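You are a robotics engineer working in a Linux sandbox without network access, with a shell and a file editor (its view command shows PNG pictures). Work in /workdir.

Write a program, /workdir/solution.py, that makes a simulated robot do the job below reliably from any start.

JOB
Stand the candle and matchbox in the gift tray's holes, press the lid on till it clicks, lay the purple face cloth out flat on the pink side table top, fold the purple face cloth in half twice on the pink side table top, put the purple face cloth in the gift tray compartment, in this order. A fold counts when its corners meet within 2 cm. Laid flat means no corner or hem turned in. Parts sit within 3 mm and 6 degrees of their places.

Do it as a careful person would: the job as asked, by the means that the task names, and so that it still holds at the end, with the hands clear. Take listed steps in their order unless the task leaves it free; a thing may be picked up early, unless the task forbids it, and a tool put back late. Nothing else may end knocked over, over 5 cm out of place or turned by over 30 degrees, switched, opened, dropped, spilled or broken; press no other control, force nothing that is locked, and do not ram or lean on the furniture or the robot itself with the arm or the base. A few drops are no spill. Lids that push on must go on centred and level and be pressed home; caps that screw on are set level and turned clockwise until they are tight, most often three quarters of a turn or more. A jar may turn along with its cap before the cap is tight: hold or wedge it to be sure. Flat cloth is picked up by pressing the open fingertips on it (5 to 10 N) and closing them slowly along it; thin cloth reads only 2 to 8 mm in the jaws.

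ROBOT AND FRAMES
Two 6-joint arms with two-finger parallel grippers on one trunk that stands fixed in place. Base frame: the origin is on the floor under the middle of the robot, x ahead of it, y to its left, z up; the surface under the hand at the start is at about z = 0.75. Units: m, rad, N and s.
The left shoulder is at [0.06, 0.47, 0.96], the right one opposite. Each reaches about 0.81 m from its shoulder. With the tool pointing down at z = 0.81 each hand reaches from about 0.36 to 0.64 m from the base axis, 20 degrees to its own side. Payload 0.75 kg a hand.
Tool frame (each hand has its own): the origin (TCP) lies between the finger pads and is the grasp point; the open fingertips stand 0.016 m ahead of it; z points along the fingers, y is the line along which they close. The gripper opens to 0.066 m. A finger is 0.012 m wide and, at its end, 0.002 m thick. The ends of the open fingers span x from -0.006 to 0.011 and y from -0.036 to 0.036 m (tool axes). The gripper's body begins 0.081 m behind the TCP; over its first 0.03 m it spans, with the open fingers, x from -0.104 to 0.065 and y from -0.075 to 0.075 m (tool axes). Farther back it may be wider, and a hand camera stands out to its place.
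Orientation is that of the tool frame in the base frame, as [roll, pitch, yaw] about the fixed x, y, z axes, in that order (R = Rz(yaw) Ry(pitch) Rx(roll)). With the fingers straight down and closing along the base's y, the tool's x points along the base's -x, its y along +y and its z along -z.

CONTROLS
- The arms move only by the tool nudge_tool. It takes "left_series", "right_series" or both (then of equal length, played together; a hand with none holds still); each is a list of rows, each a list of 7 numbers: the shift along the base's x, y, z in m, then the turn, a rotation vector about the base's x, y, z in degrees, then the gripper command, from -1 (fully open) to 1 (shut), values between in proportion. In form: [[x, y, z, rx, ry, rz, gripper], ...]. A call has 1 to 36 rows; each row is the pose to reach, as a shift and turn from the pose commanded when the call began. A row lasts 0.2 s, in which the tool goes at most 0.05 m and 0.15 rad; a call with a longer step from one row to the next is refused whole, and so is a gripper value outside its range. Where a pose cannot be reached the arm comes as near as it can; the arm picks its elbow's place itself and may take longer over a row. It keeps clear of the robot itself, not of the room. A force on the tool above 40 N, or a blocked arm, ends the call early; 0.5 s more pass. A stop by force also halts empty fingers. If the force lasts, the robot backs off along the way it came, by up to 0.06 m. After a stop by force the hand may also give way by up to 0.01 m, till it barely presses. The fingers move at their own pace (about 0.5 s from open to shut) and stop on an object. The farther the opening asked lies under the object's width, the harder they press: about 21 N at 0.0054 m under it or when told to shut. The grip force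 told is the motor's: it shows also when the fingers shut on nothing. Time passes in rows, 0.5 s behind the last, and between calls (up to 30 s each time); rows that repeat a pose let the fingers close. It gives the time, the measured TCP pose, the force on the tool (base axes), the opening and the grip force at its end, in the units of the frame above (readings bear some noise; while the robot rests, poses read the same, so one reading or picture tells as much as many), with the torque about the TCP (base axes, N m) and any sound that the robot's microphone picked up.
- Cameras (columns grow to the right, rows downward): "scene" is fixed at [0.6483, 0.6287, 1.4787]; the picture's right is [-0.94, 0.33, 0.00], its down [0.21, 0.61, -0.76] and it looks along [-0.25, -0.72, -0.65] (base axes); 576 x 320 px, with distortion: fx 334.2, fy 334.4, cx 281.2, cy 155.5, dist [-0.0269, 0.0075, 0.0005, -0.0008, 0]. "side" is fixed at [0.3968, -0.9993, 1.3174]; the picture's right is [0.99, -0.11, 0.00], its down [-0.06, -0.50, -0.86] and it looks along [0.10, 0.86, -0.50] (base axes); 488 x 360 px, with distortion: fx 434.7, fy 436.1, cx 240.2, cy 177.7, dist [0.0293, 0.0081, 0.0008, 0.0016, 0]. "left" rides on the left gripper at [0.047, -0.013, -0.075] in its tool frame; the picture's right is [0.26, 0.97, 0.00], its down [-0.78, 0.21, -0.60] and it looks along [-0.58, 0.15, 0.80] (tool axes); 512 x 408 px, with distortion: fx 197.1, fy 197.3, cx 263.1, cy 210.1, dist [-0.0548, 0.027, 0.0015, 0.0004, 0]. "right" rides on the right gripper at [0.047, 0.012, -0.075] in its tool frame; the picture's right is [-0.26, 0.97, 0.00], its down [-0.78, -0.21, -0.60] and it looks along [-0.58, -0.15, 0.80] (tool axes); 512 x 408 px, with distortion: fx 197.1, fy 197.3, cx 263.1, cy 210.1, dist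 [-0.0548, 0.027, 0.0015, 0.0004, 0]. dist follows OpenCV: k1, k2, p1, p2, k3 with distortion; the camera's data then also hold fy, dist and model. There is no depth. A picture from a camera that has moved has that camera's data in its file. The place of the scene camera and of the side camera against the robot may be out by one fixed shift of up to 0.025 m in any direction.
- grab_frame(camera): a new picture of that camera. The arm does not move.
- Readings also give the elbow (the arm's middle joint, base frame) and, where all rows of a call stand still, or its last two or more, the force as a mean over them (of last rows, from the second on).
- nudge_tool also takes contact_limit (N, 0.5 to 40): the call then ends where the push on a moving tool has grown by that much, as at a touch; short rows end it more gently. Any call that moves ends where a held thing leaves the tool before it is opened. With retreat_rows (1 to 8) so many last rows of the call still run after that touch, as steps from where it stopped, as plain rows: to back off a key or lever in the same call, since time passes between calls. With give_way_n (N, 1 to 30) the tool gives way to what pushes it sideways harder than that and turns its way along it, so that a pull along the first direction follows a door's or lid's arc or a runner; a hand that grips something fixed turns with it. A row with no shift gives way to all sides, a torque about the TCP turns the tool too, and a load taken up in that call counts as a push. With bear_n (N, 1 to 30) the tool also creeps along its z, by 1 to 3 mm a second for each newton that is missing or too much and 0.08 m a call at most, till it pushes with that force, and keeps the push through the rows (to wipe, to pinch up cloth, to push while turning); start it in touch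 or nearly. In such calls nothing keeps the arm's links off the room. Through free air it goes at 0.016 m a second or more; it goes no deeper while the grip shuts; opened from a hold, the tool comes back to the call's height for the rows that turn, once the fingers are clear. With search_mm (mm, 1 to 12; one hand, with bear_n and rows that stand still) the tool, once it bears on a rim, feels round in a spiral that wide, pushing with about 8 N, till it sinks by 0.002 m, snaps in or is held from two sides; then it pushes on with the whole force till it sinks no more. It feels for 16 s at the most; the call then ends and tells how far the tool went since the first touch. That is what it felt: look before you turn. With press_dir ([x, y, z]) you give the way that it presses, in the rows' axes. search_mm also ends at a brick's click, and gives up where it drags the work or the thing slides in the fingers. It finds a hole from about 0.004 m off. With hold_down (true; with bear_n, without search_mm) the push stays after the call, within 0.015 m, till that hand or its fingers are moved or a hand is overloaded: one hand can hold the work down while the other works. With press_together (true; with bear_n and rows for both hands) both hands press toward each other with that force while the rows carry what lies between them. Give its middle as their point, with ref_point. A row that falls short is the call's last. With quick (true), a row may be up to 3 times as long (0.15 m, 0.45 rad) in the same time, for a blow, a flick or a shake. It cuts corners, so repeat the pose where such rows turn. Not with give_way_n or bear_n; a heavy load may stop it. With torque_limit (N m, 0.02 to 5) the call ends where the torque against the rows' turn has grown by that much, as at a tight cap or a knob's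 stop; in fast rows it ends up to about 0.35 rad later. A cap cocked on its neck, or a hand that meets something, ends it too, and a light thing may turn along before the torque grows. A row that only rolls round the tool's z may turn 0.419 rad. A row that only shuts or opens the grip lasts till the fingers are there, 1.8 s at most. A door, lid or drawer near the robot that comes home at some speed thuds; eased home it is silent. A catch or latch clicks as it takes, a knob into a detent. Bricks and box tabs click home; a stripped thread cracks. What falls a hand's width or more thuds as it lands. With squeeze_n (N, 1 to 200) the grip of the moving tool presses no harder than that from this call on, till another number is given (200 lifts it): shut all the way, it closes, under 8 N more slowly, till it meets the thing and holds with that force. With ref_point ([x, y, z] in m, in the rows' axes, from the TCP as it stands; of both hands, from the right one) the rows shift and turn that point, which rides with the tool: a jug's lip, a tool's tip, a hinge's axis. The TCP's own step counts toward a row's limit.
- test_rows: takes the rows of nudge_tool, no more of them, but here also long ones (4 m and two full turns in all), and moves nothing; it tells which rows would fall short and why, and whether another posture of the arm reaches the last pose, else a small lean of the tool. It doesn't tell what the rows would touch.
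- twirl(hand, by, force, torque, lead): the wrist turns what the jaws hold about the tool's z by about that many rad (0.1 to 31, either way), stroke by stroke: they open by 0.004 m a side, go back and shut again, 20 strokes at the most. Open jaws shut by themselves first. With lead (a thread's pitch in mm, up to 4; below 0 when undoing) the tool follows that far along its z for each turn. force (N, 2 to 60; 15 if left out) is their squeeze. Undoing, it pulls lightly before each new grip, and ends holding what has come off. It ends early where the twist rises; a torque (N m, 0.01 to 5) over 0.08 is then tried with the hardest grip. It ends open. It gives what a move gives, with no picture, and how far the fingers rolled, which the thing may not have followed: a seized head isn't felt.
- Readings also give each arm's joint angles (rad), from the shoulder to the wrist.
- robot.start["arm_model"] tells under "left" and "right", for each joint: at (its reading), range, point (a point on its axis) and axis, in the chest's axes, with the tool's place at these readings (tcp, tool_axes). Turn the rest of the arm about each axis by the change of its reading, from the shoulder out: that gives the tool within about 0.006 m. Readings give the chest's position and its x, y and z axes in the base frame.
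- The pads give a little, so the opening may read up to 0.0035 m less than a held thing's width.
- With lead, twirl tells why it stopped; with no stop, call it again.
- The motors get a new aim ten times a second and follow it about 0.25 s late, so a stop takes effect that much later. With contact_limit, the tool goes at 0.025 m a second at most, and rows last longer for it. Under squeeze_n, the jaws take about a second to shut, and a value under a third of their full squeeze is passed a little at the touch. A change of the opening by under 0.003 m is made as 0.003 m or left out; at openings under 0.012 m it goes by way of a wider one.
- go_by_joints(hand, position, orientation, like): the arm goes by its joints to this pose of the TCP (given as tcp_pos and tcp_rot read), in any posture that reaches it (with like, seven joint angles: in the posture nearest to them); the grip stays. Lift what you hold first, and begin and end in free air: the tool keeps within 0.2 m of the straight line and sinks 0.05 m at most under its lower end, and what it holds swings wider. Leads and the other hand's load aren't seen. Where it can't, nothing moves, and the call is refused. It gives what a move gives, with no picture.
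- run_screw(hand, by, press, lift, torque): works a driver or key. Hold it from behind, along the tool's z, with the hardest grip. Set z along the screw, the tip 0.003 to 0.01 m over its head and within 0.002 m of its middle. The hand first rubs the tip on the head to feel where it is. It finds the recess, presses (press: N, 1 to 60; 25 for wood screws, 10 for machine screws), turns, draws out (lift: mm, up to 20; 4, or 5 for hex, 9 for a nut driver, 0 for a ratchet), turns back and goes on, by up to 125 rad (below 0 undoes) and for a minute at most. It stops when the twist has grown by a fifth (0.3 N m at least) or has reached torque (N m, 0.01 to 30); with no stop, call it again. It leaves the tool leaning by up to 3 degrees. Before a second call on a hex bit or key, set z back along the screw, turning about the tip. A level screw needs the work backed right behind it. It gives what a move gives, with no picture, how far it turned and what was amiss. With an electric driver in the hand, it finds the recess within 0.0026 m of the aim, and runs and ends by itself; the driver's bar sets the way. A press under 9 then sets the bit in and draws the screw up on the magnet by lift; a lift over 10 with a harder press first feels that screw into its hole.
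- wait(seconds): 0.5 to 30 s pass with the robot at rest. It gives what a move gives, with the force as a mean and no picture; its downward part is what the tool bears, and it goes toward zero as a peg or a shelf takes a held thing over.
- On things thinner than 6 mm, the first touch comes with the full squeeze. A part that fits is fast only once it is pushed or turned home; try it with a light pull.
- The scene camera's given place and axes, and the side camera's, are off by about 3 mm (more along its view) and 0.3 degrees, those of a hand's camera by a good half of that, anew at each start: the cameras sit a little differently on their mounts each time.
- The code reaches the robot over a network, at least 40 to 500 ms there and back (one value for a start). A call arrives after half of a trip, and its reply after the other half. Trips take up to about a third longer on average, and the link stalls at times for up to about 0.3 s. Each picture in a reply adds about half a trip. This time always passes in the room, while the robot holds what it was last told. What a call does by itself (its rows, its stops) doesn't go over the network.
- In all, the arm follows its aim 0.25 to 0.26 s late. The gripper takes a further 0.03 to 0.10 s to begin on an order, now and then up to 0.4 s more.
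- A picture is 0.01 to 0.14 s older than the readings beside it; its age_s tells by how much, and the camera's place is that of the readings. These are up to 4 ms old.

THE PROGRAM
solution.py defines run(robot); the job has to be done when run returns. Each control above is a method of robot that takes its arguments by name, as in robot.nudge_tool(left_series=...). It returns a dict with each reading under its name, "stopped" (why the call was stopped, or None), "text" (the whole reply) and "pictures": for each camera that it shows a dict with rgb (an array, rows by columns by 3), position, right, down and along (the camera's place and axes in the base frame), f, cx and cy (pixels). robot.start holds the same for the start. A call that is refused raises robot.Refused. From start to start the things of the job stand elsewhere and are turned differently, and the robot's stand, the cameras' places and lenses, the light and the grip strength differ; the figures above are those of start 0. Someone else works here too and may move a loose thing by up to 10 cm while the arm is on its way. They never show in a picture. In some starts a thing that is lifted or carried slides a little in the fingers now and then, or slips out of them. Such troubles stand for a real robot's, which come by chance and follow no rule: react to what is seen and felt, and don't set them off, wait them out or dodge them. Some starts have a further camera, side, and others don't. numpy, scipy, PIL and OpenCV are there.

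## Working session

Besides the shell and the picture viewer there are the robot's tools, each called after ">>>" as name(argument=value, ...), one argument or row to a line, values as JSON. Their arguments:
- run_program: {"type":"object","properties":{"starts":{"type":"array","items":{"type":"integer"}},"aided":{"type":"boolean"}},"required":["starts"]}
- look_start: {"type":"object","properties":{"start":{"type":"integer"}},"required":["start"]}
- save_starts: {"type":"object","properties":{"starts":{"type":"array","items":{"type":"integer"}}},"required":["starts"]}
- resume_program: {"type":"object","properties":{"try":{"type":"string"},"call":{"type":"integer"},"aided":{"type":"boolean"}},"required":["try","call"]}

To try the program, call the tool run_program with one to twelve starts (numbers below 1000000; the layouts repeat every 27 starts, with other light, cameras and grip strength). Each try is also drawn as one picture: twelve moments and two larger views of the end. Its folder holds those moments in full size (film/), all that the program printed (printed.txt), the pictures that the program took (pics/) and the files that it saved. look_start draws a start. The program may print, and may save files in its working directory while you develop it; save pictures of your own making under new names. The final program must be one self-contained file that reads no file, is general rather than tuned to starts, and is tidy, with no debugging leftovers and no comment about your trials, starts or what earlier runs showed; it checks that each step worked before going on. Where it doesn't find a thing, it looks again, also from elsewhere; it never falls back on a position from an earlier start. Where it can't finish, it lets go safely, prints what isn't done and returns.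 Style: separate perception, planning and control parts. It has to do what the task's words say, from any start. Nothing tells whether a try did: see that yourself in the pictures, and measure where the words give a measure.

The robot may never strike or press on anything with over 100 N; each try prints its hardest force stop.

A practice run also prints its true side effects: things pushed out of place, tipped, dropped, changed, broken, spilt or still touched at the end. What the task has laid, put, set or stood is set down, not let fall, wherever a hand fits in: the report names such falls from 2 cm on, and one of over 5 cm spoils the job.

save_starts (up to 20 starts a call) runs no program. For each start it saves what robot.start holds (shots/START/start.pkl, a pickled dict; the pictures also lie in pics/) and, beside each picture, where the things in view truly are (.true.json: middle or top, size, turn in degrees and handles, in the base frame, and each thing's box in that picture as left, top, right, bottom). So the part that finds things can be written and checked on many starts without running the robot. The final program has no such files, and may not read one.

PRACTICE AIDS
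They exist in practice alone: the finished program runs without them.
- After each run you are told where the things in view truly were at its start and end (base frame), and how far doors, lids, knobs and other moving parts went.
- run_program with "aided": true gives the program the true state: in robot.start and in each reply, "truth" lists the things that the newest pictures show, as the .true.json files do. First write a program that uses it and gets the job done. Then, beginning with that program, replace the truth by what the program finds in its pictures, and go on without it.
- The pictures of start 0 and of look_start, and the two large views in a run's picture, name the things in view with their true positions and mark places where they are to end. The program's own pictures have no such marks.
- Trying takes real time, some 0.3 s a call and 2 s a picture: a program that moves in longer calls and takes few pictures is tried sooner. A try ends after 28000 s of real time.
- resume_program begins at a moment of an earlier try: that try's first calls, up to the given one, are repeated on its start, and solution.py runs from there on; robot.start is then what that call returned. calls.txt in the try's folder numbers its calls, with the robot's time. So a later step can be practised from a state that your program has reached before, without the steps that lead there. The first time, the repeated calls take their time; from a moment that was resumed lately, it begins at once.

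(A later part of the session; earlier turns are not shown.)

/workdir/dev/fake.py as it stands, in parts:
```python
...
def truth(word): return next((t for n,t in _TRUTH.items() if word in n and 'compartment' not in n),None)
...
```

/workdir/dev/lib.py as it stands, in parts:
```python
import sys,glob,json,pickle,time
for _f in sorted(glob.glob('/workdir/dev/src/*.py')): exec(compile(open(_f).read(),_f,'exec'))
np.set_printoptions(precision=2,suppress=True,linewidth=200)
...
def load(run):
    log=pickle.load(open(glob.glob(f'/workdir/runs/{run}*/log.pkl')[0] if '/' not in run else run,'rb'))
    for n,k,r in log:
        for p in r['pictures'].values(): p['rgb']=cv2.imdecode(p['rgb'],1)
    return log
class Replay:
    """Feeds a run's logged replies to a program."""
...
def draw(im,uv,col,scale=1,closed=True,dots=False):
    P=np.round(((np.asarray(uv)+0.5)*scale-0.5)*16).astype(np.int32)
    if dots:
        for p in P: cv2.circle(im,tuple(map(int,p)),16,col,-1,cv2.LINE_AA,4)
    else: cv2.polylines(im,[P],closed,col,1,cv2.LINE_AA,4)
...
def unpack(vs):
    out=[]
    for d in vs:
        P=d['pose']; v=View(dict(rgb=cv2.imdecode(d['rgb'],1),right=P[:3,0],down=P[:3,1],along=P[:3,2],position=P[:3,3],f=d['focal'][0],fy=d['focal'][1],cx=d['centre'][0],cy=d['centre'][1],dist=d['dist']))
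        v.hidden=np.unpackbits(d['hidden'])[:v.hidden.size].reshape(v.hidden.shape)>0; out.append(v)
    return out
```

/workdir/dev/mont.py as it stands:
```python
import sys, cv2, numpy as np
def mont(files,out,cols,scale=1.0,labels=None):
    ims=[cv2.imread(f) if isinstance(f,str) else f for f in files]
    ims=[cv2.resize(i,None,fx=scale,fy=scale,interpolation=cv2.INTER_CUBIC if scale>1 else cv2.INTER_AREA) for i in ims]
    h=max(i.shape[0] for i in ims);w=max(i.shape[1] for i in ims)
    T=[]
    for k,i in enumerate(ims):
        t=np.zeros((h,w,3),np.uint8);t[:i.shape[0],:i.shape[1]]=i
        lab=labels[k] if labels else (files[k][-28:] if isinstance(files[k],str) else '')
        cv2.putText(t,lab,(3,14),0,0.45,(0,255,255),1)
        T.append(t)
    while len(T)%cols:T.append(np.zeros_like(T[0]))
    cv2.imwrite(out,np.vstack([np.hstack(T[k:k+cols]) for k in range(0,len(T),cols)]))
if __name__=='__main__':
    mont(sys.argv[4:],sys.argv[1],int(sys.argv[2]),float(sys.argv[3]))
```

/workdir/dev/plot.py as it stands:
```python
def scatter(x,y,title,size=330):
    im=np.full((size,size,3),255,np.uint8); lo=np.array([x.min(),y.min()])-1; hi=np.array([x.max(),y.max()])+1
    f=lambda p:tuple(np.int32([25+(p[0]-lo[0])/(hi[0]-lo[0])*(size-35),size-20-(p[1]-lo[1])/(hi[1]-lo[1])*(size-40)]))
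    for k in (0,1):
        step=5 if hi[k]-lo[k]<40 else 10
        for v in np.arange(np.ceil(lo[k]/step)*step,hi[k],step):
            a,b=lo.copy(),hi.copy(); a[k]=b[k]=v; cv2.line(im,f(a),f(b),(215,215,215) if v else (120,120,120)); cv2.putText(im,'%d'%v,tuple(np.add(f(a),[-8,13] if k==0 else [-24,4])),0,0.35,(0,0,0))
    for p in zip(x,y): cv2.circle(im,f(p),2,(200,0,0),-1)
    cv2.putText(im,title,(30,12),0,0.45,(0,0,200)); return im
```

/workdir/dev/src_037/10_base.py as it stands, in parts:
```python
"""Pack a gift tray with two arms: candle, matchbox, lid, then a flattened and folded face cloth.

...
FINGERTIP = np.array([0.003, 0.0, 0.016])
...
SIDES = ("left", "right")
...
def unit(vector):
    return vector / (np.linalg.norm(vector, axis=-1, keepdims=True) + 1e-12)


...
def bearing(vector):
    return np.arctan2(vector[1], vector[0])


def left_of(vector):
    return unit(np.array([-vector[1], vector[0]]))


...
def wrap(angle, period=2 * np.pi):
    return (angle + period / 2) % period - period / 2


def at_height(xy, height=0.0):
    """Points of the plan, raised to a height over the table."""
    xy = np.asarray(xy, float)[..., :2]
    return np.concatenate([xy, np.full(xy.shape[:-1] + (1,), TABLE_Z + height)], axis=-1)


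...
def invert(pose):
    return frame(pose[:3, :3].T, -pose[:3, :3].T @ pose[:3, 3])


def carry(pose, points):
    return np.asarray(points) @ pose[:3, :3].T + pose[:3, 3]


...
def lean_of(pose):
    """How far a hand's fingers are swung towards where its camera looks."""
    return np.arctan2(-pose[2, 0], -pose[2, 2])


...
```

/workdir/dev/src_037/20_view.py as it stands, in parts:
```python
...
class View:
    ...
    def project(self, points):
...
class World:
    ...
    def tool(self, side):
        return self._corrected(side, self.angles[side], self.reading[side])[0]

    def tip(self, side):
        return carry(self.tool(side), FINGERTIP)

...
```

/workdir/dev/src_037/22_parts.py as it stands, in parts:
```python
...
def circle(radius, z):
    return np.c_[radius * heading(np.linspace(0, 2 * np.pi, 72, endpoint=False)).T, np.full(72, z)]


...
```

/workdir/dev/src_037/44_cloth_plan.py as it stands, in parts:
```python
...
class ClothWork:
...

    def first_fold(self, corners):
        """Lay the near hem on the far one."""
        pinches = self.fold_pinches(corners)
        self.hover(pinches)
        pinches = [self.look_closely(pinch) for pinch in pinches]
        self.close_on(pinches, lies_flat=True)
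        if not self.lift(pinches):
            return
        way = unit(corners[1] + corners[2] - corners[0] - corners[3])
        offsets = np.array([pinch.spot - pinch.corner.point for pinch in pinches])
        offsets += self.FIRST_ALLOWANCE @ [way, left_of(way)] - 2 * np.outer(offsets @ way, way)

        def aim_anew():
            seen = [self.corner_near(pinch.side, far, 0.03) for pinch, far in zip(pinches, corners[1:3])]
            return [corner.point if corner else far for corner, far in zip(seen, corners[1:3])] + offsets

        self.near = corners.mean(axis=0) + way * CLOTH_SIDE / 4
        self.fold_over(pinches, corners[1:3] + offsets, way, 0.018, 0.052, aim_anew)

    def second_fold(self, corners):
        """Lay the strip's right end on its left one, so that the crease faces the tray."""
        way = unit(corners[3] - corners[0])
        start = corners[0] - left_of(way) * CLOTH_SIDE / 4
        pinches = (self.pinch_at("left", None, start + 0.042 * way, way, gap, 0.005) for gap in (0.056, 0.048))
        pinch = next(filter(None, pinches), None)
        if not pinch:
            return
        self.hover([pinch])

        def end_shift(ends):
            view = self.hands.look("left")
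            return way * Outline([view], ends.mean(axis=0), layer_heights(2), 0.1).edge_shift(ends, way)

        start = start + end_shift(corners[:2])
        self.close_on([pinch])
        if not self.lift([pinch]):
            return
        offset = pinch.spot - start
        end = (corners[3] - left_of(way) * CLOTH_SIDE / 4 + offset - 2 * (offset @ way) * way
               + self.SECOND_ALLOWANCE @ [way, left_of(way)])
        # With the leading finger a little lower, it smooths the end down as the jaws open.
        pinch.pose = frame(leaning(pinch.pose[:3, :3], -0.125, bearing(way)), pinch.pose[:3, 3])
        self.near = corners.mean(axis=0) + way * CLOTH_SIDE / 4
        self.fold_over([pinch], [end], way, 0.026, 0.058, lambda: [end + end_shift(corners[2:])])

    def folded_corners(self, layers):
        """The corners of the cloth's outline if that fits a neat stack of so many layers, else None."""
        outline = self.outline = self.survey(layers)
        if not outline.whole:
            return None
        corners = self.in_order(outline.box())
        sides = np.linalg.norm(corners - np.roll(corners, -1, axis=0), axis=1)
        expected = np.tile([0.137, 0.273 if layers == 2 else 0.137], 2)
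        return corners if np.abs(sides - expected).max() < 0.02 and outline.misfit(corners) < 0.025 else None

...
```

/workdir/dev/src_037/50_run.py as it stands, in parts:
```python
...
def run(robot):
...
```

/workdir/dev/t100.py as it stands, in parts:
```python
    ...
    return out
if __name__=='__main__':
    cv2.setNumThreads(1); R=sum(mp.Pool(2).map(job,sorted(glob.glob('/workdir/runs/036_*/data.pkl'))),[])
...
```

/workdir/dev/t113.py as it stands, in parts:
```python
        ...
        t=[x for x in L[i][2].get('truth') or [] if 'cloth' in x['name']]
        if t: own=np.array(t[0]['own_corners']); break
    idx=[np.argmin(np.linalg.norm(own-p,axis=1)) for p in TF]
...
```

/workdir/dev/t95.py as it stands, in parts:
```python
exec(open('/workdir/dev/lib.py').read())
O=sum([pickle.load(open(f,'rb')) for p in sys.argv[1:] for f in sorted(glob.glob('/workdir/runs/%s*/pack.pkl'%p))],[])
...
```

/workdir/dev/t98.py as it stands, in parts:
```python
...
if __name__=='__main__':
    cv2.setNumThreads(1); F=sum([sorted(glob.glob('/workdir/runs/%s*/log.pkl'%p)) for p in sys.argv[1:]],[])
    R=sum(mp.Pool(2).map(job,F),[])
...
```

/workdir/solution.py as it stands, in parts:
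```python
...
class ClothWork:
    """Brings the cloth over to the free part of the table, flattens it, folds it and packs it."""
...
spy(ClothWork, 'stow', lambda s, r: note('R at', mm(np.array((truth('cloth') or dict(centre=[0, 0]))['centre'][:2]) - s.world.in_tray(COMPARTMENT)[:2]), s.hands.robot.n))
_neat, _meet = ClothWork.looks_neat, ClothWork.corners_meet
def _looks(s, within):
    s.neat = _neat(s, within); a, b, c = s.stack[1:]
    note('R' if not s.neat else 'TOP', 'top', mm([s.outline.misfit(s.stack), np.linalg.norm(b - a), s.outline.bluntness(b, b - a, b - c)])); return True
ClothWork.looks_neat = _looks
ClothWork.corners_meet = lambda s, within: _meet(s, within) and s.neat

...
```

View /tmp/b.png

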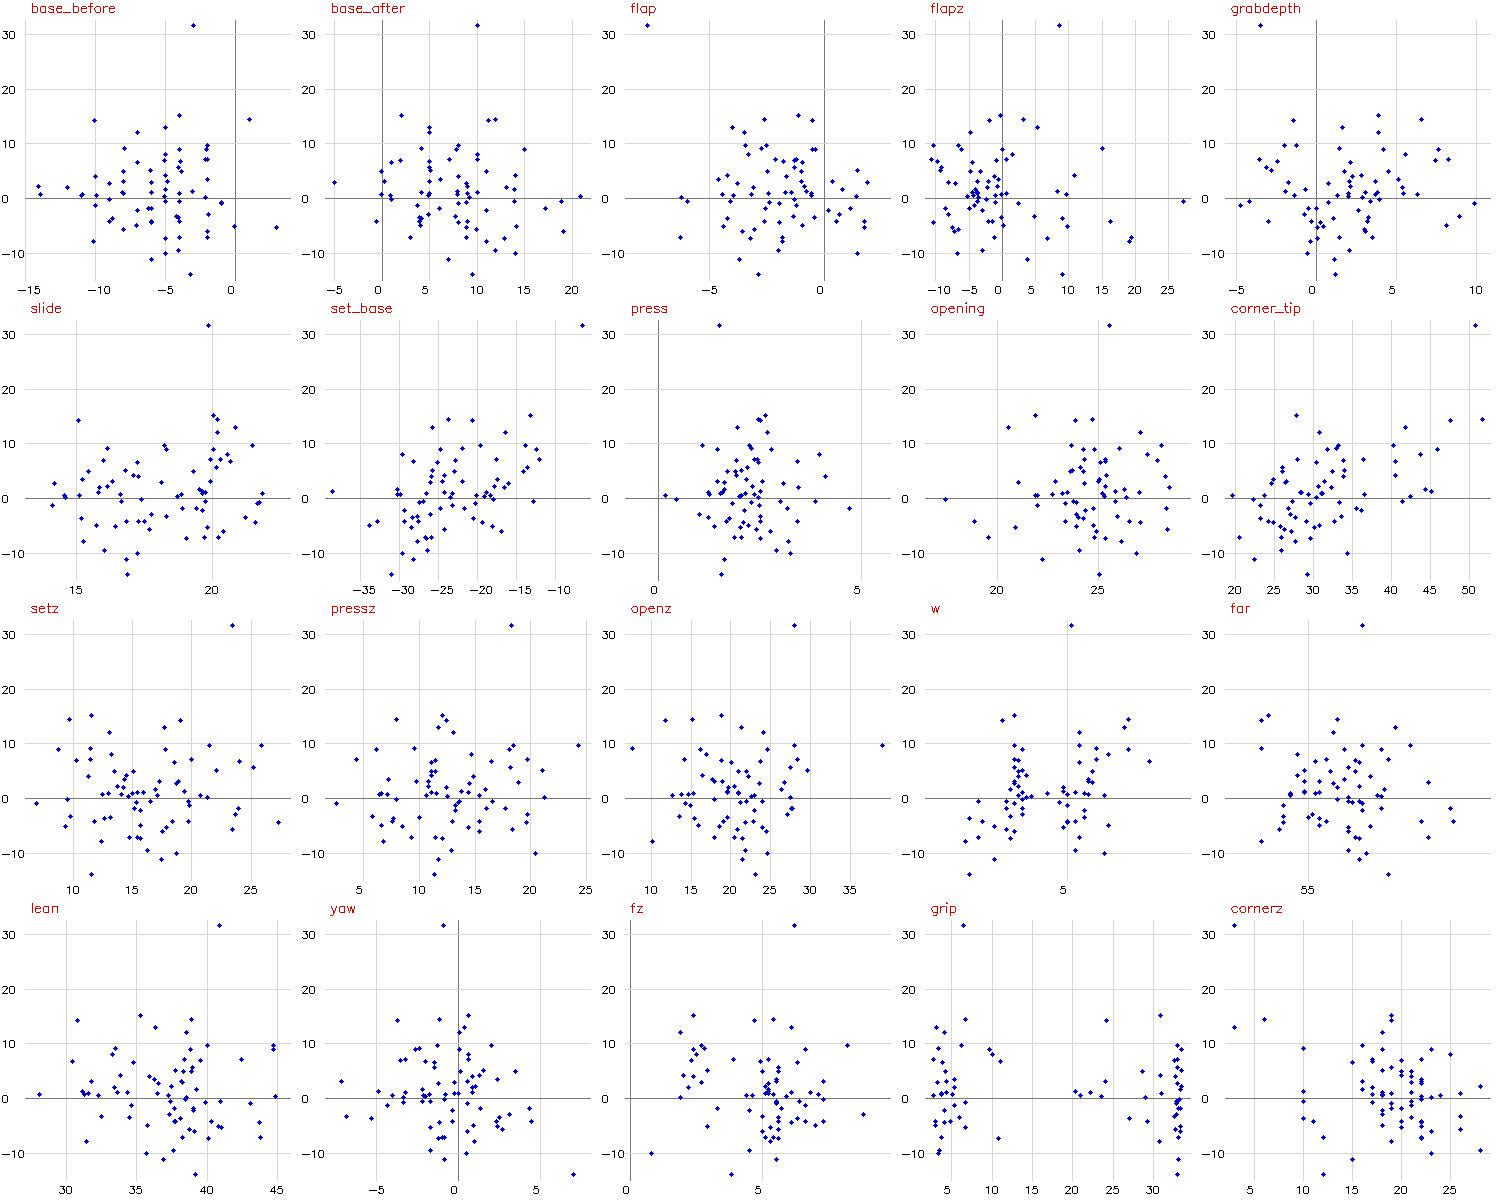

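```bash
cd /workdir; cat > dev/t115.py <<'E'
exec(open('/workdir/dev/slib.py').read()); exec(open('/workdir/dev/plot.py').read())
from itertools import combinations
D=pickle.load(open('/workdir/dev/ff.pkl','rb')); tip=lambda s:s['p']+s['R']@[0,0,0.016]; ims=[]
for side,ax in product(('right','left'),(0,1)):
    a,b,k=(0,1,0) if side=='right' else (3,2,1); X={}
    for d in D:
        w=d['B'][ax]; e=lambda v:float(v[:2]@w*1e3); S=lambda key:d[key][side]; al=(4 if d['name'][:3]=='037' and side=='right' and ax==0 else 0)
        f=dict(err=e(d['TS'][a]-d['TS'][b])-al,thick=S('aim')['w']*1e3+0.08*S('aim')['g'],thick0=S('closed')['w']*1e3+0.08*S('closed')['g'],
          depth=e(d['spots'][k]-d['T0'][a][:2]),closing=e(d['tips0'][k][:2]-d['spots'][k]),set_base=e(tip(S('settled'))-d['TA'][b])-al,
          light=float(S('pressed')['f'][2]<3.5),far=d['TF'][b][0]*100,slide=e(tip(S('closed'))-tip(S('down'))),opening=e(tip(S('opened'))-tip(S('pressed'))),
          rise=(tip(S('opened'))-tip(S('pressed')))[2]*1e3,sink=(tip(S('pressed'))-tip(S('settled')))[2]*1e3,yaw=np.degrees(bearing(d['B'][0])),
          across=d['TF'][b][1]*100,jaw=np.degrees(wrap(bearing(S('closed')['R'][:,1])-bearing(d['B'][0]),np.pi)),jaw2=np.degrees(wrap(bearing(S('pressed')['R'][:,1])-bearing(d['B'][0]),np.pi)),
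          lean=np.degrees(np.arccos(-S('pressed')['R'][2,2])),cal=e(d['tips0'][k]-tip(S('closed'))),carry=e(tip(S('settled'))-tip(S('closed')))-e(d['TA'][b]-d['T0'][a])-al)
        for key,v in f.items(): X.setdefault(key,[]).append(v)
    X={k:np.array(v) for k,v in X.items()}; y=np.clip(X.pop('err'),-14,20+6*ax); print(side,ax,'sd %.1f'%y.std(),' '.join('%s %.1f±%.1f r%.2f|'%(k,v.mean(),v.std(),np.corrcoef(v,y)[0,1]) for k,v in X.items() if abs(np.corrcoef(v,y)[0,1])>0.25))
    for n in (1,2,3,4):
        res=[]
        for c in combinations(X,n):
            A=np.c_[np.ones(len(y)),np.array([X[k] for k in c]).T]; H=A@np.linalg.pinv(A); r=(y-H@y)/(1-np.diag(H)); res.append((r.std(),c,np.linalg.pinv(A)@y))
        s,c,co=min(res,key=lambda r:r[0]); print('   %.2f'%s,c,co[1:])
    ims.append(np.hstack([scatter(X[k],y,side+str(ax)+k,300) for k in ('thick','thick0','depth','closing','carry')]))
cv2.imwrite('/tmp/b.png',np.vstack(ims))
E
python3 dev/t115.py
```

```text
right 0 sd 6.6 thick 6.0±0.6 r0.39| set_base -24.6±5.4 r0.46| light 0.2±0.4 r0.25| across 1.6±0.8 r-0.45| carry -26.5±6.3 r0.38|
   6.08 ('set_base',) [0.57]
   5.57 ('set_base', 'across') [ 0.49 -3.02]
   5.28 ('thick', 'set_base', 'across') [ 3.38  0.49 -2.37]
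   5.18 ('thick', 'closing', 'set_base', 'across') [ 2.8   0.66  0.5  -2.55]
right 1 sd 5.7 set_base 28.9±5.2 r0.61| slide 5.5±2.5 r0.31| opening -0.6±2.9 r-0.52| across 1.6±0.8 r-0.30| jaw 1.9±6.2 r0.44| jaw2 -8.6±5.4 r-0.30| carry 17.6±7.2 r0.54|
   4.62 ('set_base',) [0.68]
   4.25 ('set_base', 'opening') [ 0.56 -0.74]
   4.00 ('set_base', 'opening', 'across') [ 0.55 -0.69 -1.72]
   4.00 ('thick', 'set_base', 'opening', 'across') [-1.22  0.55 -0.64 -1.96]
left 0 sd 5.0 set_base -20.5±3.7 r0.36| yaw -0.5±2.5 r-0.29| carry -22.2±3.9 r0.38|
   4.76 ('carry',) [0.49]
   4.52 ('far', 'carry') [1.26 0.61]
   4.44 ('rise', 'jaw', 'carry') [-0.35  0.24  0.79]
   4.32 ('far', 'rise', 'jaw2', 'carry') [ 0.93 -0.35 -0.19  0.74]
left 1 sd 3.5 set_base -10.8±6.5 r0.32| far 56.3±1.4 r0.37| slide -1.0±2.5 r0.30| opening -4.0±3.5 r-0.35| jaw -2.8±7.1 r0.39| jaw2 -1.2±6.2 r-0.30| carry -1.0±6.6 r0.50|
   3.15 ('carry',) [0.27]
   3.13 ('closing', 'carry') [-0.67  0.26]
   3.05 ('depth', 'closing', 'jaw') [-0.29 -1.11  0.24]
   3.00 ('depth', 'closing', 'rise', 'jaw') [-0.31 -1.29  0.19  0.26]
```

View /tmp/b.png

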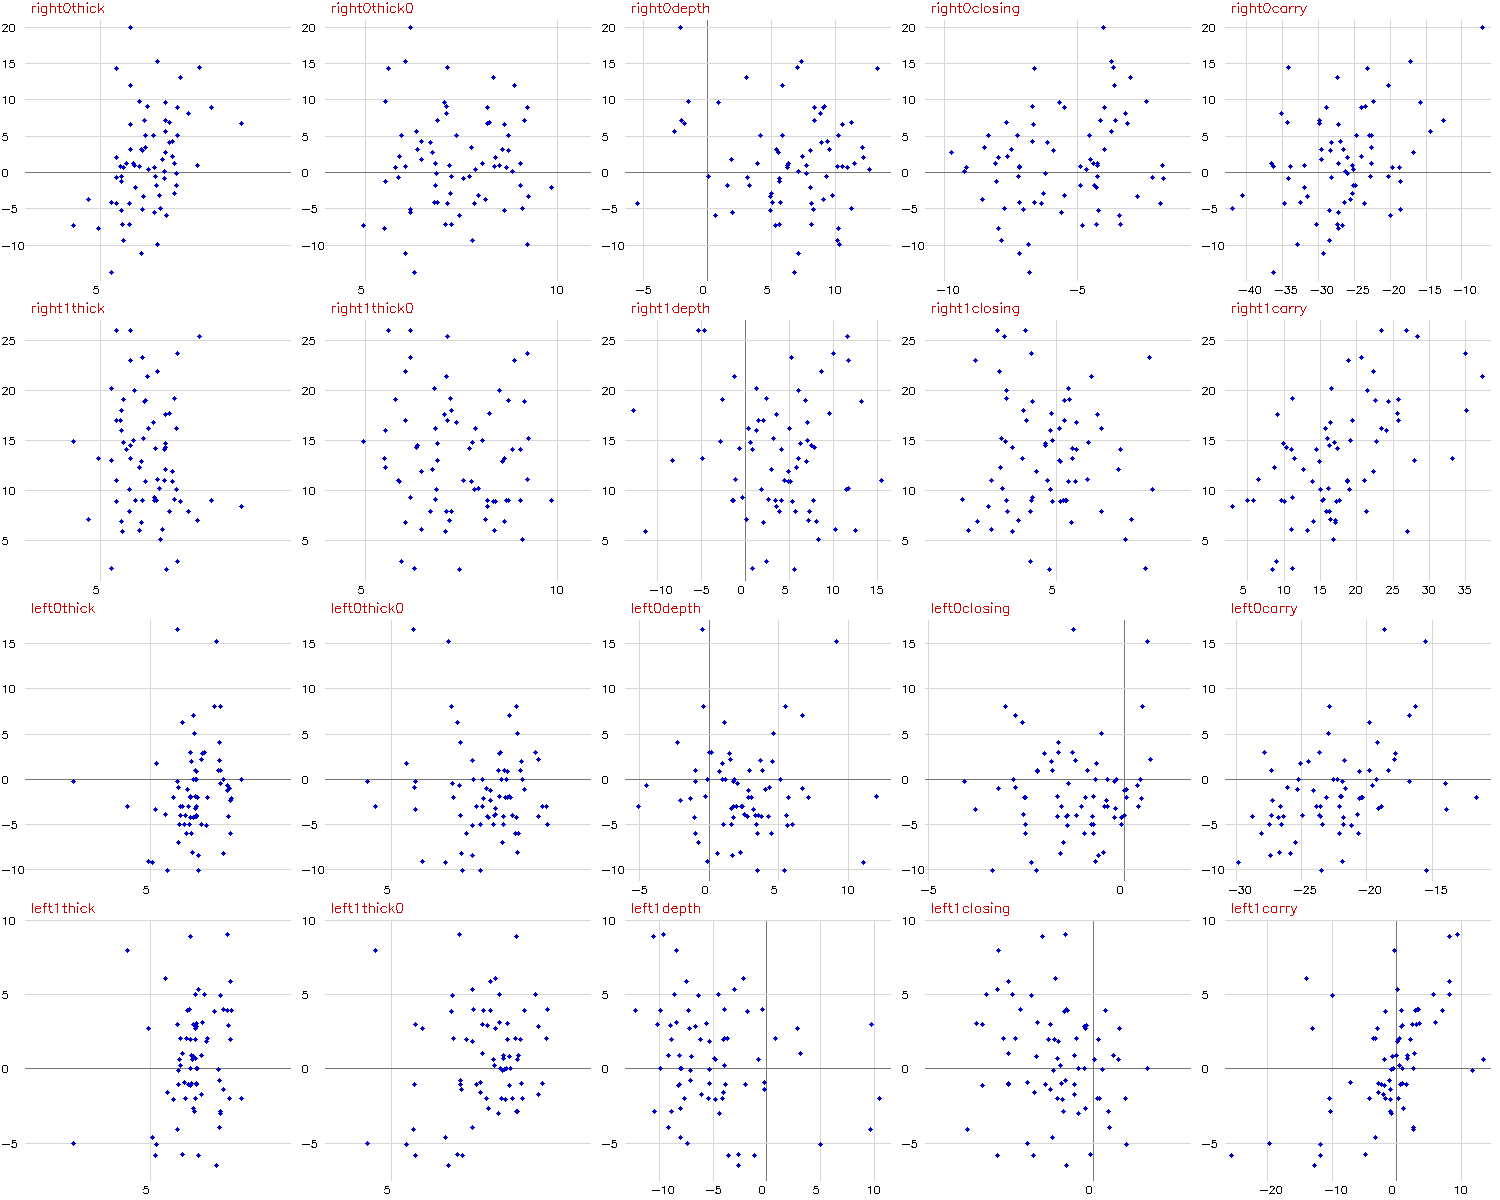

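```bash
cd /workdir; cat > dev/t116.py <<'E'
import sys,glob
src=sys.argv[1]; pat=sys.argv[2]
exec(open('/workdir/dev/lib.py').read().replace('/dev/src/','/dev/%s/'%src)); import multiprocessing as mp, io, contextlib
def job(f):
    cv2.setNumThreads(1); R=Replay(load(f)); ev=[]
    T=lambda: np.array([t for n,t in R.truth.items() if 'face cloth' in n][0]['own_corners'])
    def wrapm(cls,name):
        g=getattr(cls,'_o'+name,None) or getattr(cls,name); setattr(cls,'_o'+name,g)
        def h(s,*a,**k):
            w=s.world; e=dict(name=name,n0=R.n,args=[x for x in a if not callable(x)],tools0={q:w.tool(q) for q in SIDES},T0=T() if any('face cloth' in n for n in R.truth) else None); ev.append(e)
            r=g(s,*a,**k); e.update(n1=R.n,ret=r if not isinstance(r,(Outline,View)) else None,tools1={q:w.tool(q) for q in SIDES},T1=T() if any('face cloth' in n for n in R.truth) else None,table=w.table,tray=w.tray)
            if name=='look': e['view']=dict(pose=r.pose,focal=r.focal,centre=r.centre,dist=r.distortion,hidden=np.packbits(r.hidden),rgb=cv2.imencode('.png',r.rgb)[1])
            return r
        setattr(cls,name,h)
    for n in 'first_fold second_fold corner_near close_on arc release folded_corners'.split(): wrapm(ClothWork,n)
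    for n in 'settle look press slide_jaws'.split(): wrapm(Hands,n)
    try:
        with contextlib.redirect_stdout(io.StringIO()): run(R)
    except Replay.End as e: pass
    keep=[];on=False
    for e in ev:
        if e['name'] in('first_fold','second_fold'): on=True
        if on: keep.append(e)
        if e['name']=='folded_corners': on=False
    for e in keep: e['args']=[[dict(x.__dict__,corner=x.corner and x.corner.__dict__) if isinstance(x,Pinch) else x for x in a] if isinstance(a,list) else a for a in e['args']]; e['ret']=e.get('ret').__dict__ if isinstance(e.get('ret'),Corner) else e.get('ret')
    name=f.split('/')[-2]; pickle.dump(keep,open('/tmp/ev_%s.pkl'%name,'wb')); return name,R.n,len(R.log)
if __name__=='__main__':
    for r in mp.Pool(2).imap_unordered(job,sorted(glob.glob('/workdir/runs/%s*/log.pkl'%pat))): print(r,flush=True)
E
time timeout 560 python3 dev/t116.py src 037 2>&1 | tail -14
```

```text
('037_start109', 244, 245)
('037_start120', 372, 373)
('037_start121', 211, 819)
('037_start122', 231, 1173)
('037_start123', 268, 269)
('037_start124', 243, 244)
('037_start125', 352, 353)
('037_start126', 190, 415)
('037_start128', 207, 208)
('037_start127', 384, 578)
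('037_start129', 184, 431)
('037_start130', 336, 337)
real	1m39.390s
user	3m4.010s
sys	0m1.502s
```

```bash
cd /workdir; python3 - <<'E'
s=open('dev/t116.py').read()
s=s.replace("def job(f):","""_neat, _meet = ClothWork.looks_neat, ClothWork.corners_meet
def _looks(s, within):
    s.neat = _neat(s, within); return True
ClothWork.looks_neat = _looks
ClothWork.corners_meet = lambda s, within: _meet(s, within) and s.neat
def job(f):""").replace("print(r,flush=True)","print(r[0][-3:],r[2]-r[1]-1,end='|',flush=True)")
open('dev/t116.py','w').write(s)
E
grep -n "looks_neat\|corners_meet" runs/036_start110/solution.py | tail -5; timeout 280 python3 dev/t116.py src 037 2>&1 | tail -4; timeout 290 python3 dev/t116.py src_036 036 2>&1 | tail -4
```

```text
2140:        if self.stack is None or not self.looks_neat(within):
2157:                if self.stack is not None and self.corners_meet(within):
2303:_neat, _meet = ClothWork.looks_neat, ClothWork.corners_meet
2307:ClothWork.looks_neat = _looks
2308:ClothWork.corners_meet = lambda s, within: _meet(s, within) and s.neat
109 0|120 0|121 0|123 0|122 0|124 0|125 0|126 0|128 0|127 0|129 0|130 0|109 0|110 0|111 0|112 0|113 0|114 0|116 0|117 0|115 0|118 0|t84 0|119 0|
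```

```bash
cd /workdir; cat > dev/t117.py <<'E'
exec(open('/workdir/dev/slib.py').read()); exec(open('/workdir/dev/plot.py').read())
from itertools import combinations
folds=[]
for f in sorted(glob.glob('/tmp/ev_*.pkl')):
    cur=None
    for e in pickle.load(open(f,'rb')):
        if e['name'] in('first_fold','second_fold'): cur=dict(id=f[8:-4],kind=e['name']); folds.append(cur)
        cur.setdefault(e['name'],[]).append(e)
tip=lambda P:carry(P,FINGERTIP)
def regress(X,y,title):
    print(title,len(y),'mean %.1f sd %.1f'%(y.mean(),y.std()),' '.join('%s %.1f±%.1f r%.2f|'%(k,v.mean(),v.std(),np.corrcoef(v,y)[0,1]) for k,v in X.items() if v.std()>0))
    for n in (1,2,3,4):
        res=[]
        for c in combinations([k for k in X if X[k].std()>0],n):
            A=np.c_[np.ones(len(y)),np.array([X[k] for k in c]).T]; H=A@np.linalg.pinv(A); r=(y-H@y)/(1-np.diag(H)+1e-6); res.append((r.std(),c,np.linalg.pinv(A)@y))
        s,c,co=min(res,key=lambda r:r[0]); print('   %.2f'%s,c,co[1:])
if __name__=='__main__':
  ims=[]
  for side,ax in product(('right','left'),(0,1)):
    a,b,k=(0,1,0) if side=='right' else (3,2,1); X={}
    for c in folds:
        if c['kind']!='first_fold' or 'release' not in c or c['folded_corners'][0]['ret'] is None: continue
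        F=c['first_fold'][0]['args'][0]; TF=c['first_fold'][0]['T0']; idx=[np.argmin(np.linalg.norm(TF[:,:2]-p,axis=1)) for p in F]; TF=TF[idx]
        way=unit(F[1]+F[2]-F[0]-F[3]); w=[way,left_of(way)][ax]; e=lambda v:float(np.asarray(v)[:2]@w*1e3)
        TS=c['folded_corners'][0]['T1'][idx]; near,far=c['corner_near'][k],c['corner_near'][2+k]; TA=far['T1'][idx]; P=c['close_on'][0]['args'][0][k]
        al=(4 if c['id'][:3]=='037' and side=='right' and ax==0 else 0); goal=c['settle'][0]['args'][0][side]; st=c['settle'][0]['tools1'][side]
        seen=far['ret']['point'] if far['ret'] else F[b]; pr=c['press'][-1]['tools1'][side]; op=c['slide_jaws'][-1]['tools1'][side]
        f=dict(err=e(TS[a]-TS[b])-al,missed=float(far['ret'] is None),seen_err=e(seen-TA[b][:2]),near_err=e(P['corner']['point']-TF[a][:2]),near_missed=float(near['ret'] is None),
               offset=e(P['spot']-P['corner']['point']),resid=e(tip(st)-tip(goal)),residz=(tip(st)-tip(goal))[2]*1e3,press=e(tip(pr)-tip(st)),pressz=(tip(pr)[2]-.75)*1e3,
               opening=e(tip(op)-tip(pr)),openz=(tip(op)[2]-.75)*1e3,jaw=np.degrees(wrap(bearing(P['inward'])-bearing(way))),across=F[b][1]*100,far=F[b][0]*100,base=e(seen-F[b]),
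               lean=np.degrees(lean_of(st)),closing=e(tip(c['close_on'][0]['tools1'][side])[:2]-P['spot']))
        for key,v in f.items(): X.setdefault(key,[]).append(v)
    X={k:np.array(v) for k,v in X.items()}; y=np.clip(X.pop('err'),-14,20+6*ax); regress(X,y,side+str(ax))
    ims.append(np.hstack([scatter(X[k],y,side+str(ax)+k,300) for k in ('seen_err','near_err','offset','resid','across')]))
  cv2.imwrite('/tmp/b.png',np.vstack(ims))
E
python3 dev/t117.py
```

```text
right0 60 mean 1.9 sd 6.8 missed 0.1±0.3 r-0.14| seen_err 8.6±5.8 r0.33| near_err -0.7±2.9 r0.04| offset 38.2±2.0 r-0.12| resid -0.1±0.9 r-0.01| residz -0.7±1.4 r0.13| press 2.3±0.8 r-0.04| pressz 13.6±2.3 r0.21| opening 24.5±2.2 r0.06| openz 21.5±3.5 r0.11| jaw 1.4±4.6 r0.21| across 1.3±1.0 r-0.36| far 55.8±1.3 r0.04| base 3.8±5.4 r0.17| lean 29.4±3.9 r0.11| closing -5.3±2.0 r0.26|
   6.56 ('across',) [-2.45]
   6.13 ('seen_err', 'across') [ 0.43 -2.64]
   5.96 ('seen_err', 'across', 'closing') [ 0.44 -2.49  0.81]
   5.88 ('seen_err', 'residz', 'across', 'closing') [ 0.47  1.05 -2.63  0.78]
right1 60 mean 13.4 sd 5.7 missed 0.1±0.3 r-0.31| seen_err 4.4±6.2 r0.38| near_err -0.4±3.1 r0.10| offset 13.4±2.4 r0.40| resid 0.2±1.0 r0.06| residz -0.7±1.4 r0.03| press 1.9±0.8 r0.03| pressz 13.6±2.3 r0.13| opening -0.5±2.7 r-0.55| openz 21.5±3.5 r-0.01| jaw 1.4±4.6 r0.41| across 1.3±1.0 r-0.17| far 55.8±1.3 r-0.05| base 6.6±5.4 r0.38| lean 29.4±3.9 r0.33| closing 4.7±1.1 r-0.18|
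   4.89 ('opening',) [-1.16]
   4.53 ('opening', 'base') [-1.14  0.38]
   4.37 ('seen_err', 'opening', 'across') [ 0.37 -1.07 -1.71]
   4.23 ('seen_err', 'offset', 'opening', 'across') [ 0.4   0.54 -0.86 -1.44]
left0 60 mean -1.3 sd 5.0 seen_err 3.0±4.2 r0.33| near_err -0.8±2.8 r0.15| offset 35.8±1.6 r0.05| resid 0.1±0.9 r0.15| residz -0.4±0.8 r0.00| press 3.1±1.5 r0.14| pressz 11.2±3.2 r0.17| opening 24.9±2.6 r0.17| openz 15.7±4.3 r0.04| jaw -1.0±6.0 r0.24| across 28.8±1.0 r-0.00| far 56.1±1.3 r0.27| base -2.2±3.8 r0.14| lean 1.5±6.7 r-0.16| closing -1.1±1.2 r0.15|
   4.96 ('seen_err',) [0.4]
   4.81 ('seen_err', 'far') [0.41 1.12]
   4.82 ('seen_err', 'pressz', 'far') [0.41 0.21 1.04]
   4.82 ('seen_err', 'resid', 'pressz', 'far') [0.41 0.63 0.2  0.99]
left1 60 mean 0.7 sd 3.6 seen_err 1.0±4.3 r-0.02| near_err 1.4±3.1 r-0.19| offset -10.6±2.5 r0.45| resid 0.4±0.8 r0.12| residz -0.4±0.8 r0.13| press -1.6±1.1 r-0.26| pressz 11.2±3.2 r0.07| opening -3.9±3.7 r-0.39| openz 15.7±4.3 r0.03| jaw -1.0±6.0 r0.45| across 28.8±1.0 r-0.05| far 56.1±1.3 r0.36| base 0.5±3.0 r0.00| lean 1.5±6.7 r-0.50| closing -0.9±0.9 r-0.16|
   3.22 ('lean',) [-0.27]
   3.14 ('near_err', 'lean') [-0.31 -0.29]
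   2.89 ('seen_err', 'near_err', 'offset') [ 0.8  -1.28  0.85]
   2.89 ('seen_err', 'near_err', 'offset', 'lean') [ 0.74 -1.23  0.49 -0.16]
```

```bash
cd /workdir; cat > dev/t118.py <<'E'
exec(open('/workdir/dev/t117.py').read().split("if __name__")[0])
side=sys.argv[1]; a,b,k=(0,1,0) if side=='right' else (3,2,1); L=[]
for c in folds:
    if c['kind']!='first_fold' or 'release' not in c or c['folded_corners'][0]['ret'] is None: continue
    F=c['first_fold'][0]['args'][0]; TF=c['first_fold'][0]['T0']; idx=[np.argmin(np.linalg.norm(TF[:,:2]-p,axis=1)) for p in F]
    TS=c['folded_corners'][0]['T1'][idx]; far=c['corner_near'][2+k]; TA=far['T1'][idx]; v=unpack([c['look'][2+k]['view']])[0]
    im=bgr(v); draw(im,v.project(TA[[b]]),(255,255,255),dots=True); draw(im,v.project(TA[[a]]),(0,255,255),dots=True)
    if far['ret']: cv2.circle(im,tuple(np.int32(v.project(at_height(far['ret']['point'],0.004)[None])[0])),4,(0,255,0),1)
    err=(TS[a]-TS[b])[:2]*1e3-[4*(c['id'][:3]=='037'),0]; se=(far['ret']['point']-TA[b][:2])*1e3 if far['ret'] else [np.nan]*2
    cv2.putText(im,'%s err %.0f,%.0f seen %.0f,%.0f z%.0f'%(c['id'][-3:],*err,*se,TA[b][2]*1e3-750),(5,400),0,0.7,(255,255,255),2); L.append((err[0],cv2.resize(im,(384,306),interpolation=cv2.INTER_AREA)))
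L.sort(key=lambda l:l[0]); S=[l[1] for l in L[:5]+L[25:30]+L[-10:]]
cv2.imwrite('/tmp/b.png',np.vstack([np.hstack(S[i:i+5]) for i in range(0,20,5)]))
E
python3 dev/t118.py right
```

```text
(no output)
```

View /tmp/b.png

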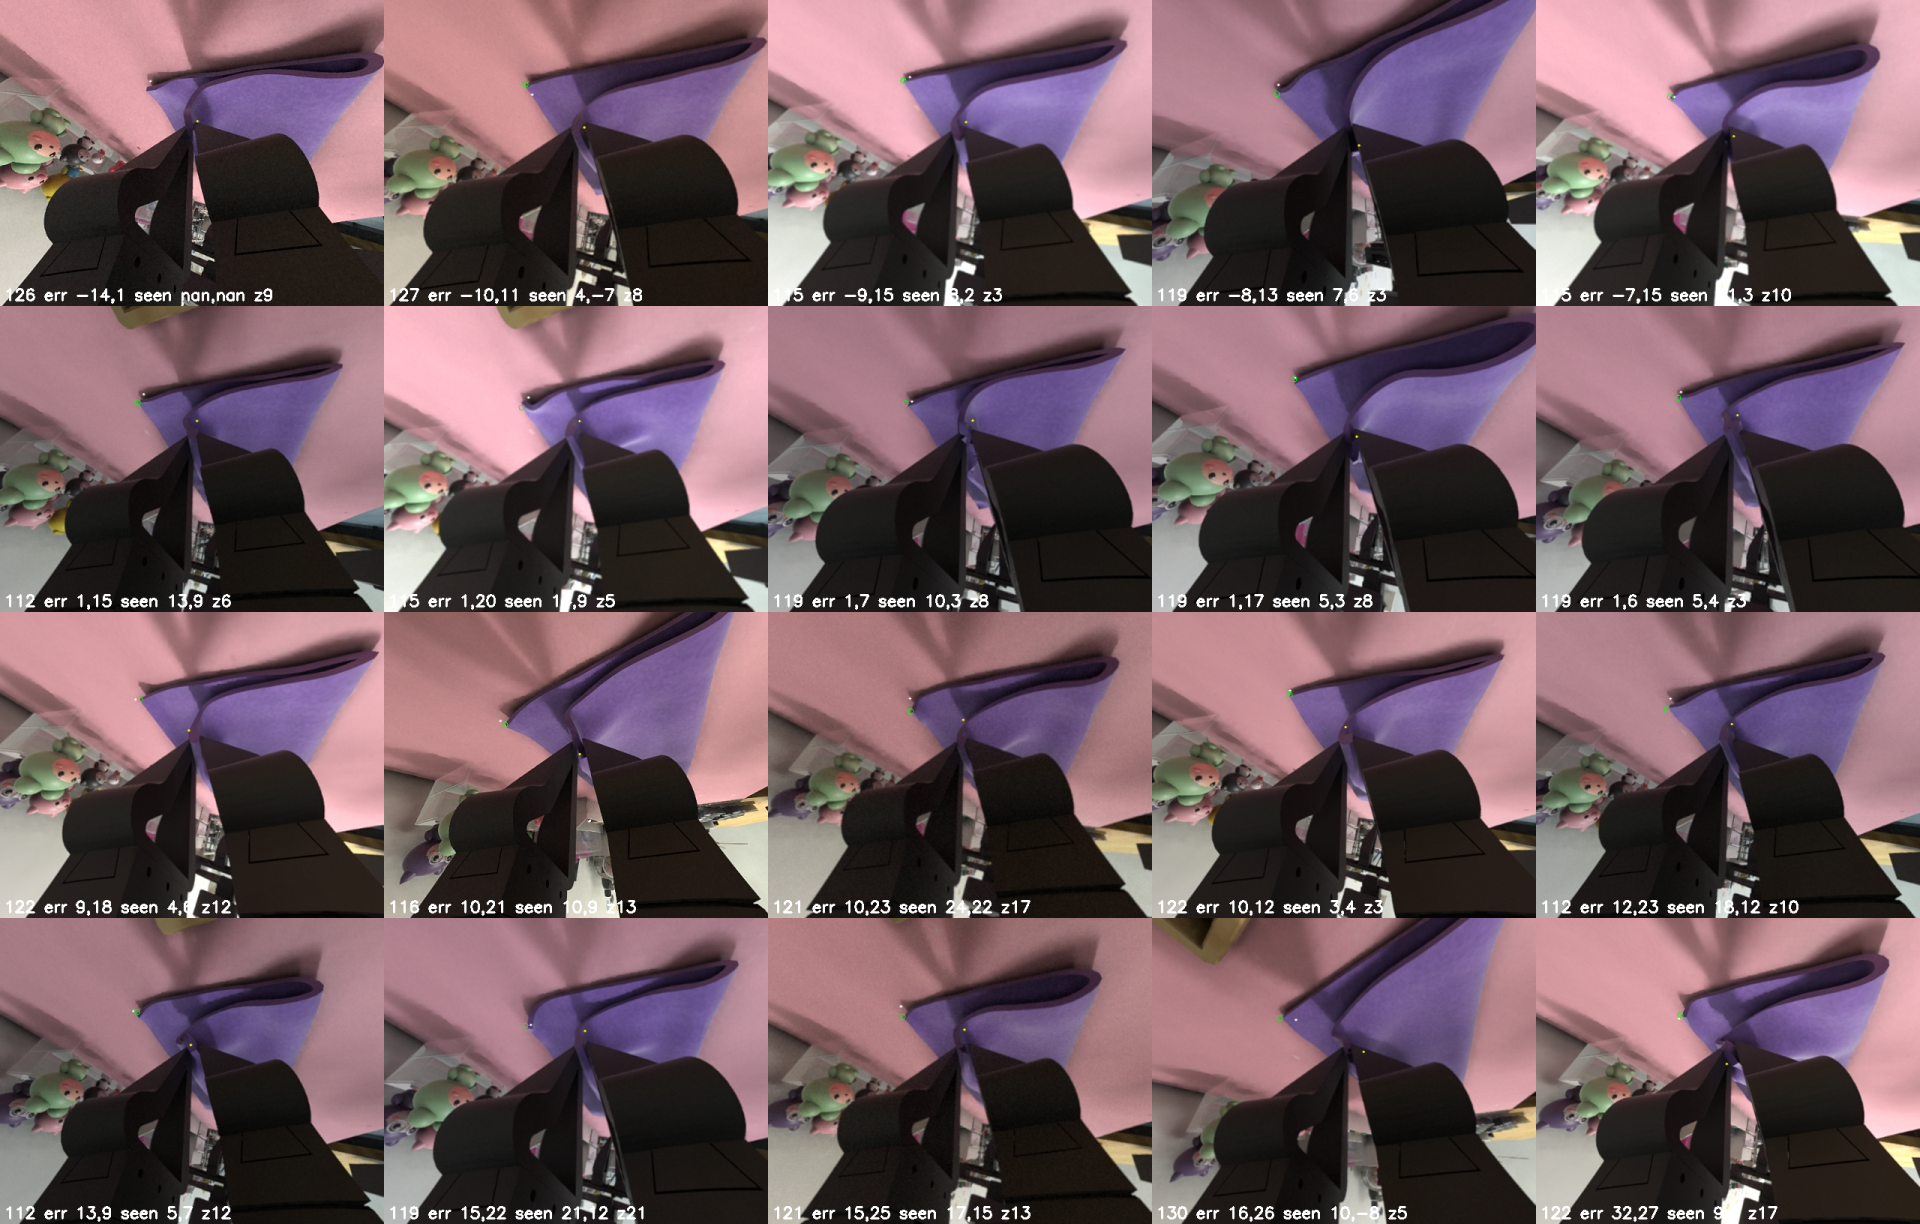

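```bash
cd /workdir; cat > dev/t119.py <<'E'
exec(open('/workdir/dev/t117.py').read().split("if __name__")[0])
for side in ('right','left'):
  a,b,k=(0,1,0) if side=='right' else (3,2,1); X={}; Y=[]; Z=[]
  for c in folds:
    if c['kind']!='first_fold' or 'release' not in c or c['folded_corners'][0]['ret'] is None: continue
    F=c['first_fold'][0]['args'][0]; TF=c['first_fold'][0]['T0']; idx=[np.argmin(np.linalg.norm(TF[:,:2]-p,axis=1)) for p in F]; TF=TF[idx]
    way=unit(F[1]+F[2]-F[0]-F[3]); B=np.array([way,left_of(way)]); e=lambda v:B@np.asarray(v)[:2]*1e3
    TS=c['folded_corners'][0]['T1'][idx]; near,far=c['corner_near'][k],c['corner_near'][2+k]; TA=far['T1'][idx]; P=c['close_on'][0]['args'][0][k]
    if not far['ret']: continue
    al=np.array([4*(c['id'][:3]=='037' and side=='right'),0]); seen=far['ret']['point']; Y.append(e(TS[a]-TS[b])-al)
    ray=TA[b]-c['look'][2+k]['view']['pose'][:3,3]
    Z.append(np.r_[TA[b][2]*1e3-750,TF[b][2]*1e3-750,e(ray)/(-ray[2]*1e3),e(seen-TA[b][:2]),e(F[b]-TF[b][:2]),e(TA[b]-TF[b]),e(TS[b]-TF[b])])
    f=dict(base=e(seen-F[b]),near=e(P['corner']['point']-F[a]),offset=e(P['spot']-P['corner']['point']),closing=e(tip(c['close_on'][0]['tools1'][side])[:2]-P['spot']),far=(carry(invert(far['table']),at_height(F[b]))[:2]*100),abs=F[b]*100)
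    for key,v in f.items(): X.setdefault(key+'x',[]).append(v[0]); X.setdefault(key+'y',[]).append(v[1])
    for key,v in dict(jaw=np.degrees(wrap(bearing(P['inward'])-bearing(way))),yaw=np.degrees(bearing(way)),doubt=far['ret']['doubt'],side=np.linalg.norm(F[a]-F[b])*1e3,hem=np.linalg.norm(F[1]-F[2])*1e3,hem0=np.linalg.norm(F[0]-F[3])*1e3).items(): X.setdefault(key,[]).append(v)
  X={k:np.array(v) for k,v in X.items()}; Y=np.array(Y); Z=np.array(Z)
  print(side,'z,z0,ray,seen_err,F_err,shiftA,shiftS',Z.mean(0).round(1),Z.std(0).round(1)); print(' corr z:',[round(np.corrcoef(Z[:,0],v)[0,1],2) for v in (Z[:,4],Z[:,5],Y[:,0],Y[:,1])])
  for ax in (0,1): regress(X,np.clip(Y[:,ax],-14,20+6*ax),side+str(ax))
E
python3 dev/t119.py | cut -c1-700
```

```text
right z,z0,ray,seen_err,F_err,shiftA,shiftS [ 8.6  8.8  0.9  0.6  8.9  5.4 -0.6 -2.5 -5.2 -0.6  2.8  0.8] [4.9 5.  0.1 0.1 5.7 5.5 4.5 5.2 3.  1.9 5.8 3.3]
 corr z: [np.float64(0.51), np.float64(0.36), np.float64(0.5), np.float64(0.47)]
right0 54 mean 2.2 sd 6.7 basex 4.3±5.5 r0.15| basey 7.3±5.2 r0.36| nearx 2.1±1.2 r0.25| neary -0.6±1.9 r-0.38| offsetx 38.2±2.1 r-0.15| offsety 13.3±2.4 r0.35| closingx -5.2±2.0 r0.24| closingy 4.6±1.1 r-0.27| farx 3.9±1.8 r0.04| fary 7.4±0.9 r-0.44| absx 55.8±1.2 r0.07| absy 1.3±1.0 r-0.33| jaw 1.5±4.8 r0.23| yaw -0.6±2.4 r-0.07| doubt 3.0±0.7 r0.62| side 273.6±2.3 r0.05| hem 275.0±1.8 r0.05| hem0 276.4±1.2 r-0.05|
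   5.51 ('doubt',) [5.76]
   5.20 ('neary', 'doubt') [-1.06  5.41]
   4.96 ('nearx', 'neary', 'doubt') [ 1.37 -1.12  5.29]
   4.90 ('nearx', 'neary', 'fary', 'doubt') [ 1.42 -0.93 -1.34  4.73]
right1 54 mean 14.0 sd 5.6 basex 4.3±5.5 r0.26| basey 7.3±5.2 r0.29| nearx 2.1±1.2 r-0.16| neary -0.6±1.9 r-0.37| offsetx 38.2±2.1 r-0.16| offsety 13.3±2.4 r0.42| closingx -5.2±2.0 r-0.03| closingy 4.6±1.1 r-0.12| farx 3.9±1.8 r-0.19| fary 7.4±0.9 r-0.23| absx 55.8±1.2 r-0.03| absy 1.3±1.0 r-0.19| jaw 1.5±4.8 r0.42| yaw -0.6±2.4 r-0.05| doubt 3.0±0.7 r0.38| side 273.6±2.3 r0.15| hem 275.0±1.8 r-0.22| hem0 276.4±1.2 r-0.01|
   5.28 ('jaw',) [0.49]
   4.90 ('basey', 'jaw') [0.43 0.59]
   4.72 ('basey', 'neary', 'jaw') [ 0.41 -0.75  0.51]
   4.53 ('basey', 'neary', 'side', 'hem') [ 0.53 -1.39  0.63 -1.48]
left z,z0,ray,seen_err,F_err,shiftA,shiftS [ 6.6  6.6  0.5 -0.3  3.   1.  -1.3  2.6 -6.5  2.1  6.   0.3] [3.7 3.7 0.1 0.1 4.2 4.3 4.1 5.  2.6 1.5 6.4 3.1]
 corr z: [np.float64(0.29), np.float64(-0.0), np.float64(0.18), np.float64(-0.13)]
left0 60 mean -1.3 sd 5.0 basex -2.2±3.8 r0.14| basey 0.5±3.0 r-0.40| nearx 2.0±1.8 r0.00| neary 1.1±1.4 r-0.18| offsetx 35.8±1.6 r0.05| offsety -10.6±2.5 r0.22| closingx -1.1±1.2 r0.15| closingy -0.9±0.9 r-0.06| farx 4.2±1.6 r0.01| fary 34.8±0.9 r0.02| absx 56.1±1.3 r0.27| absy 28.8±1.0 r-0.00| jaw -1.0±6.0 r0.24| yaw -0.4±2.6 r-0.30| doubt 17.0±3.5 r0.23| side 275.7±2.8 r-0.04| hem 275.0±1.8 r0.13| hem0 276.5±1.3 r-0.10|
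   4.79 ('basey',) [-0.67]
   4.80 ('basey', 'yaw') [-0.57 -0.42]
   4.82 ('basey', 'yaw', 'side') [-0.6  -0.45  0.16]
   4.74 ('basey', 'offsetx', 'jaw', 'doubt') [-0.87 -1.1   0.53 -0.58]
left1 60 mean 0.7 sd 3.6 basex -2.2±3.8 r0.08| basey 0.5±3.0 r0.00| nearx 2.0±1.8 r0.26| neary 1.1±1.4 r-0.29| offsetx 35.8±1.6 r0.27| offsety -10.6±2.5 r0.45| closingx -1.1±1.2 r0.33| closingy -0.9±0.9 r-0.16| farx 4.2±1.6 r0.02| fary 34.8±0.9 r0.01| absx 56.1±1.3 r0.36| absy 28.8±1.0 r-0.05| jaw -1.0±6.0 r0.45| yaw -0.4±2.6 r-0.06| doubt 17.0±3.5 r0.23| side 275.7±2.8 r-0.02| hem 275.0±1.8 r0.24| hem0 276.5±1.3 r-0.03|
   3.32 ('jaw',) [0.27]
   3.28 ('basey', 'offsety') [0.27 0.79]
   3.22 ('basey', 'offsety', 'hem') [0.37 0.78 0.5 ]
   3.18 ('basey', 'offsety', 'closingy', 'hem') [ 0.41  0.81 -0.89  0.52]
```

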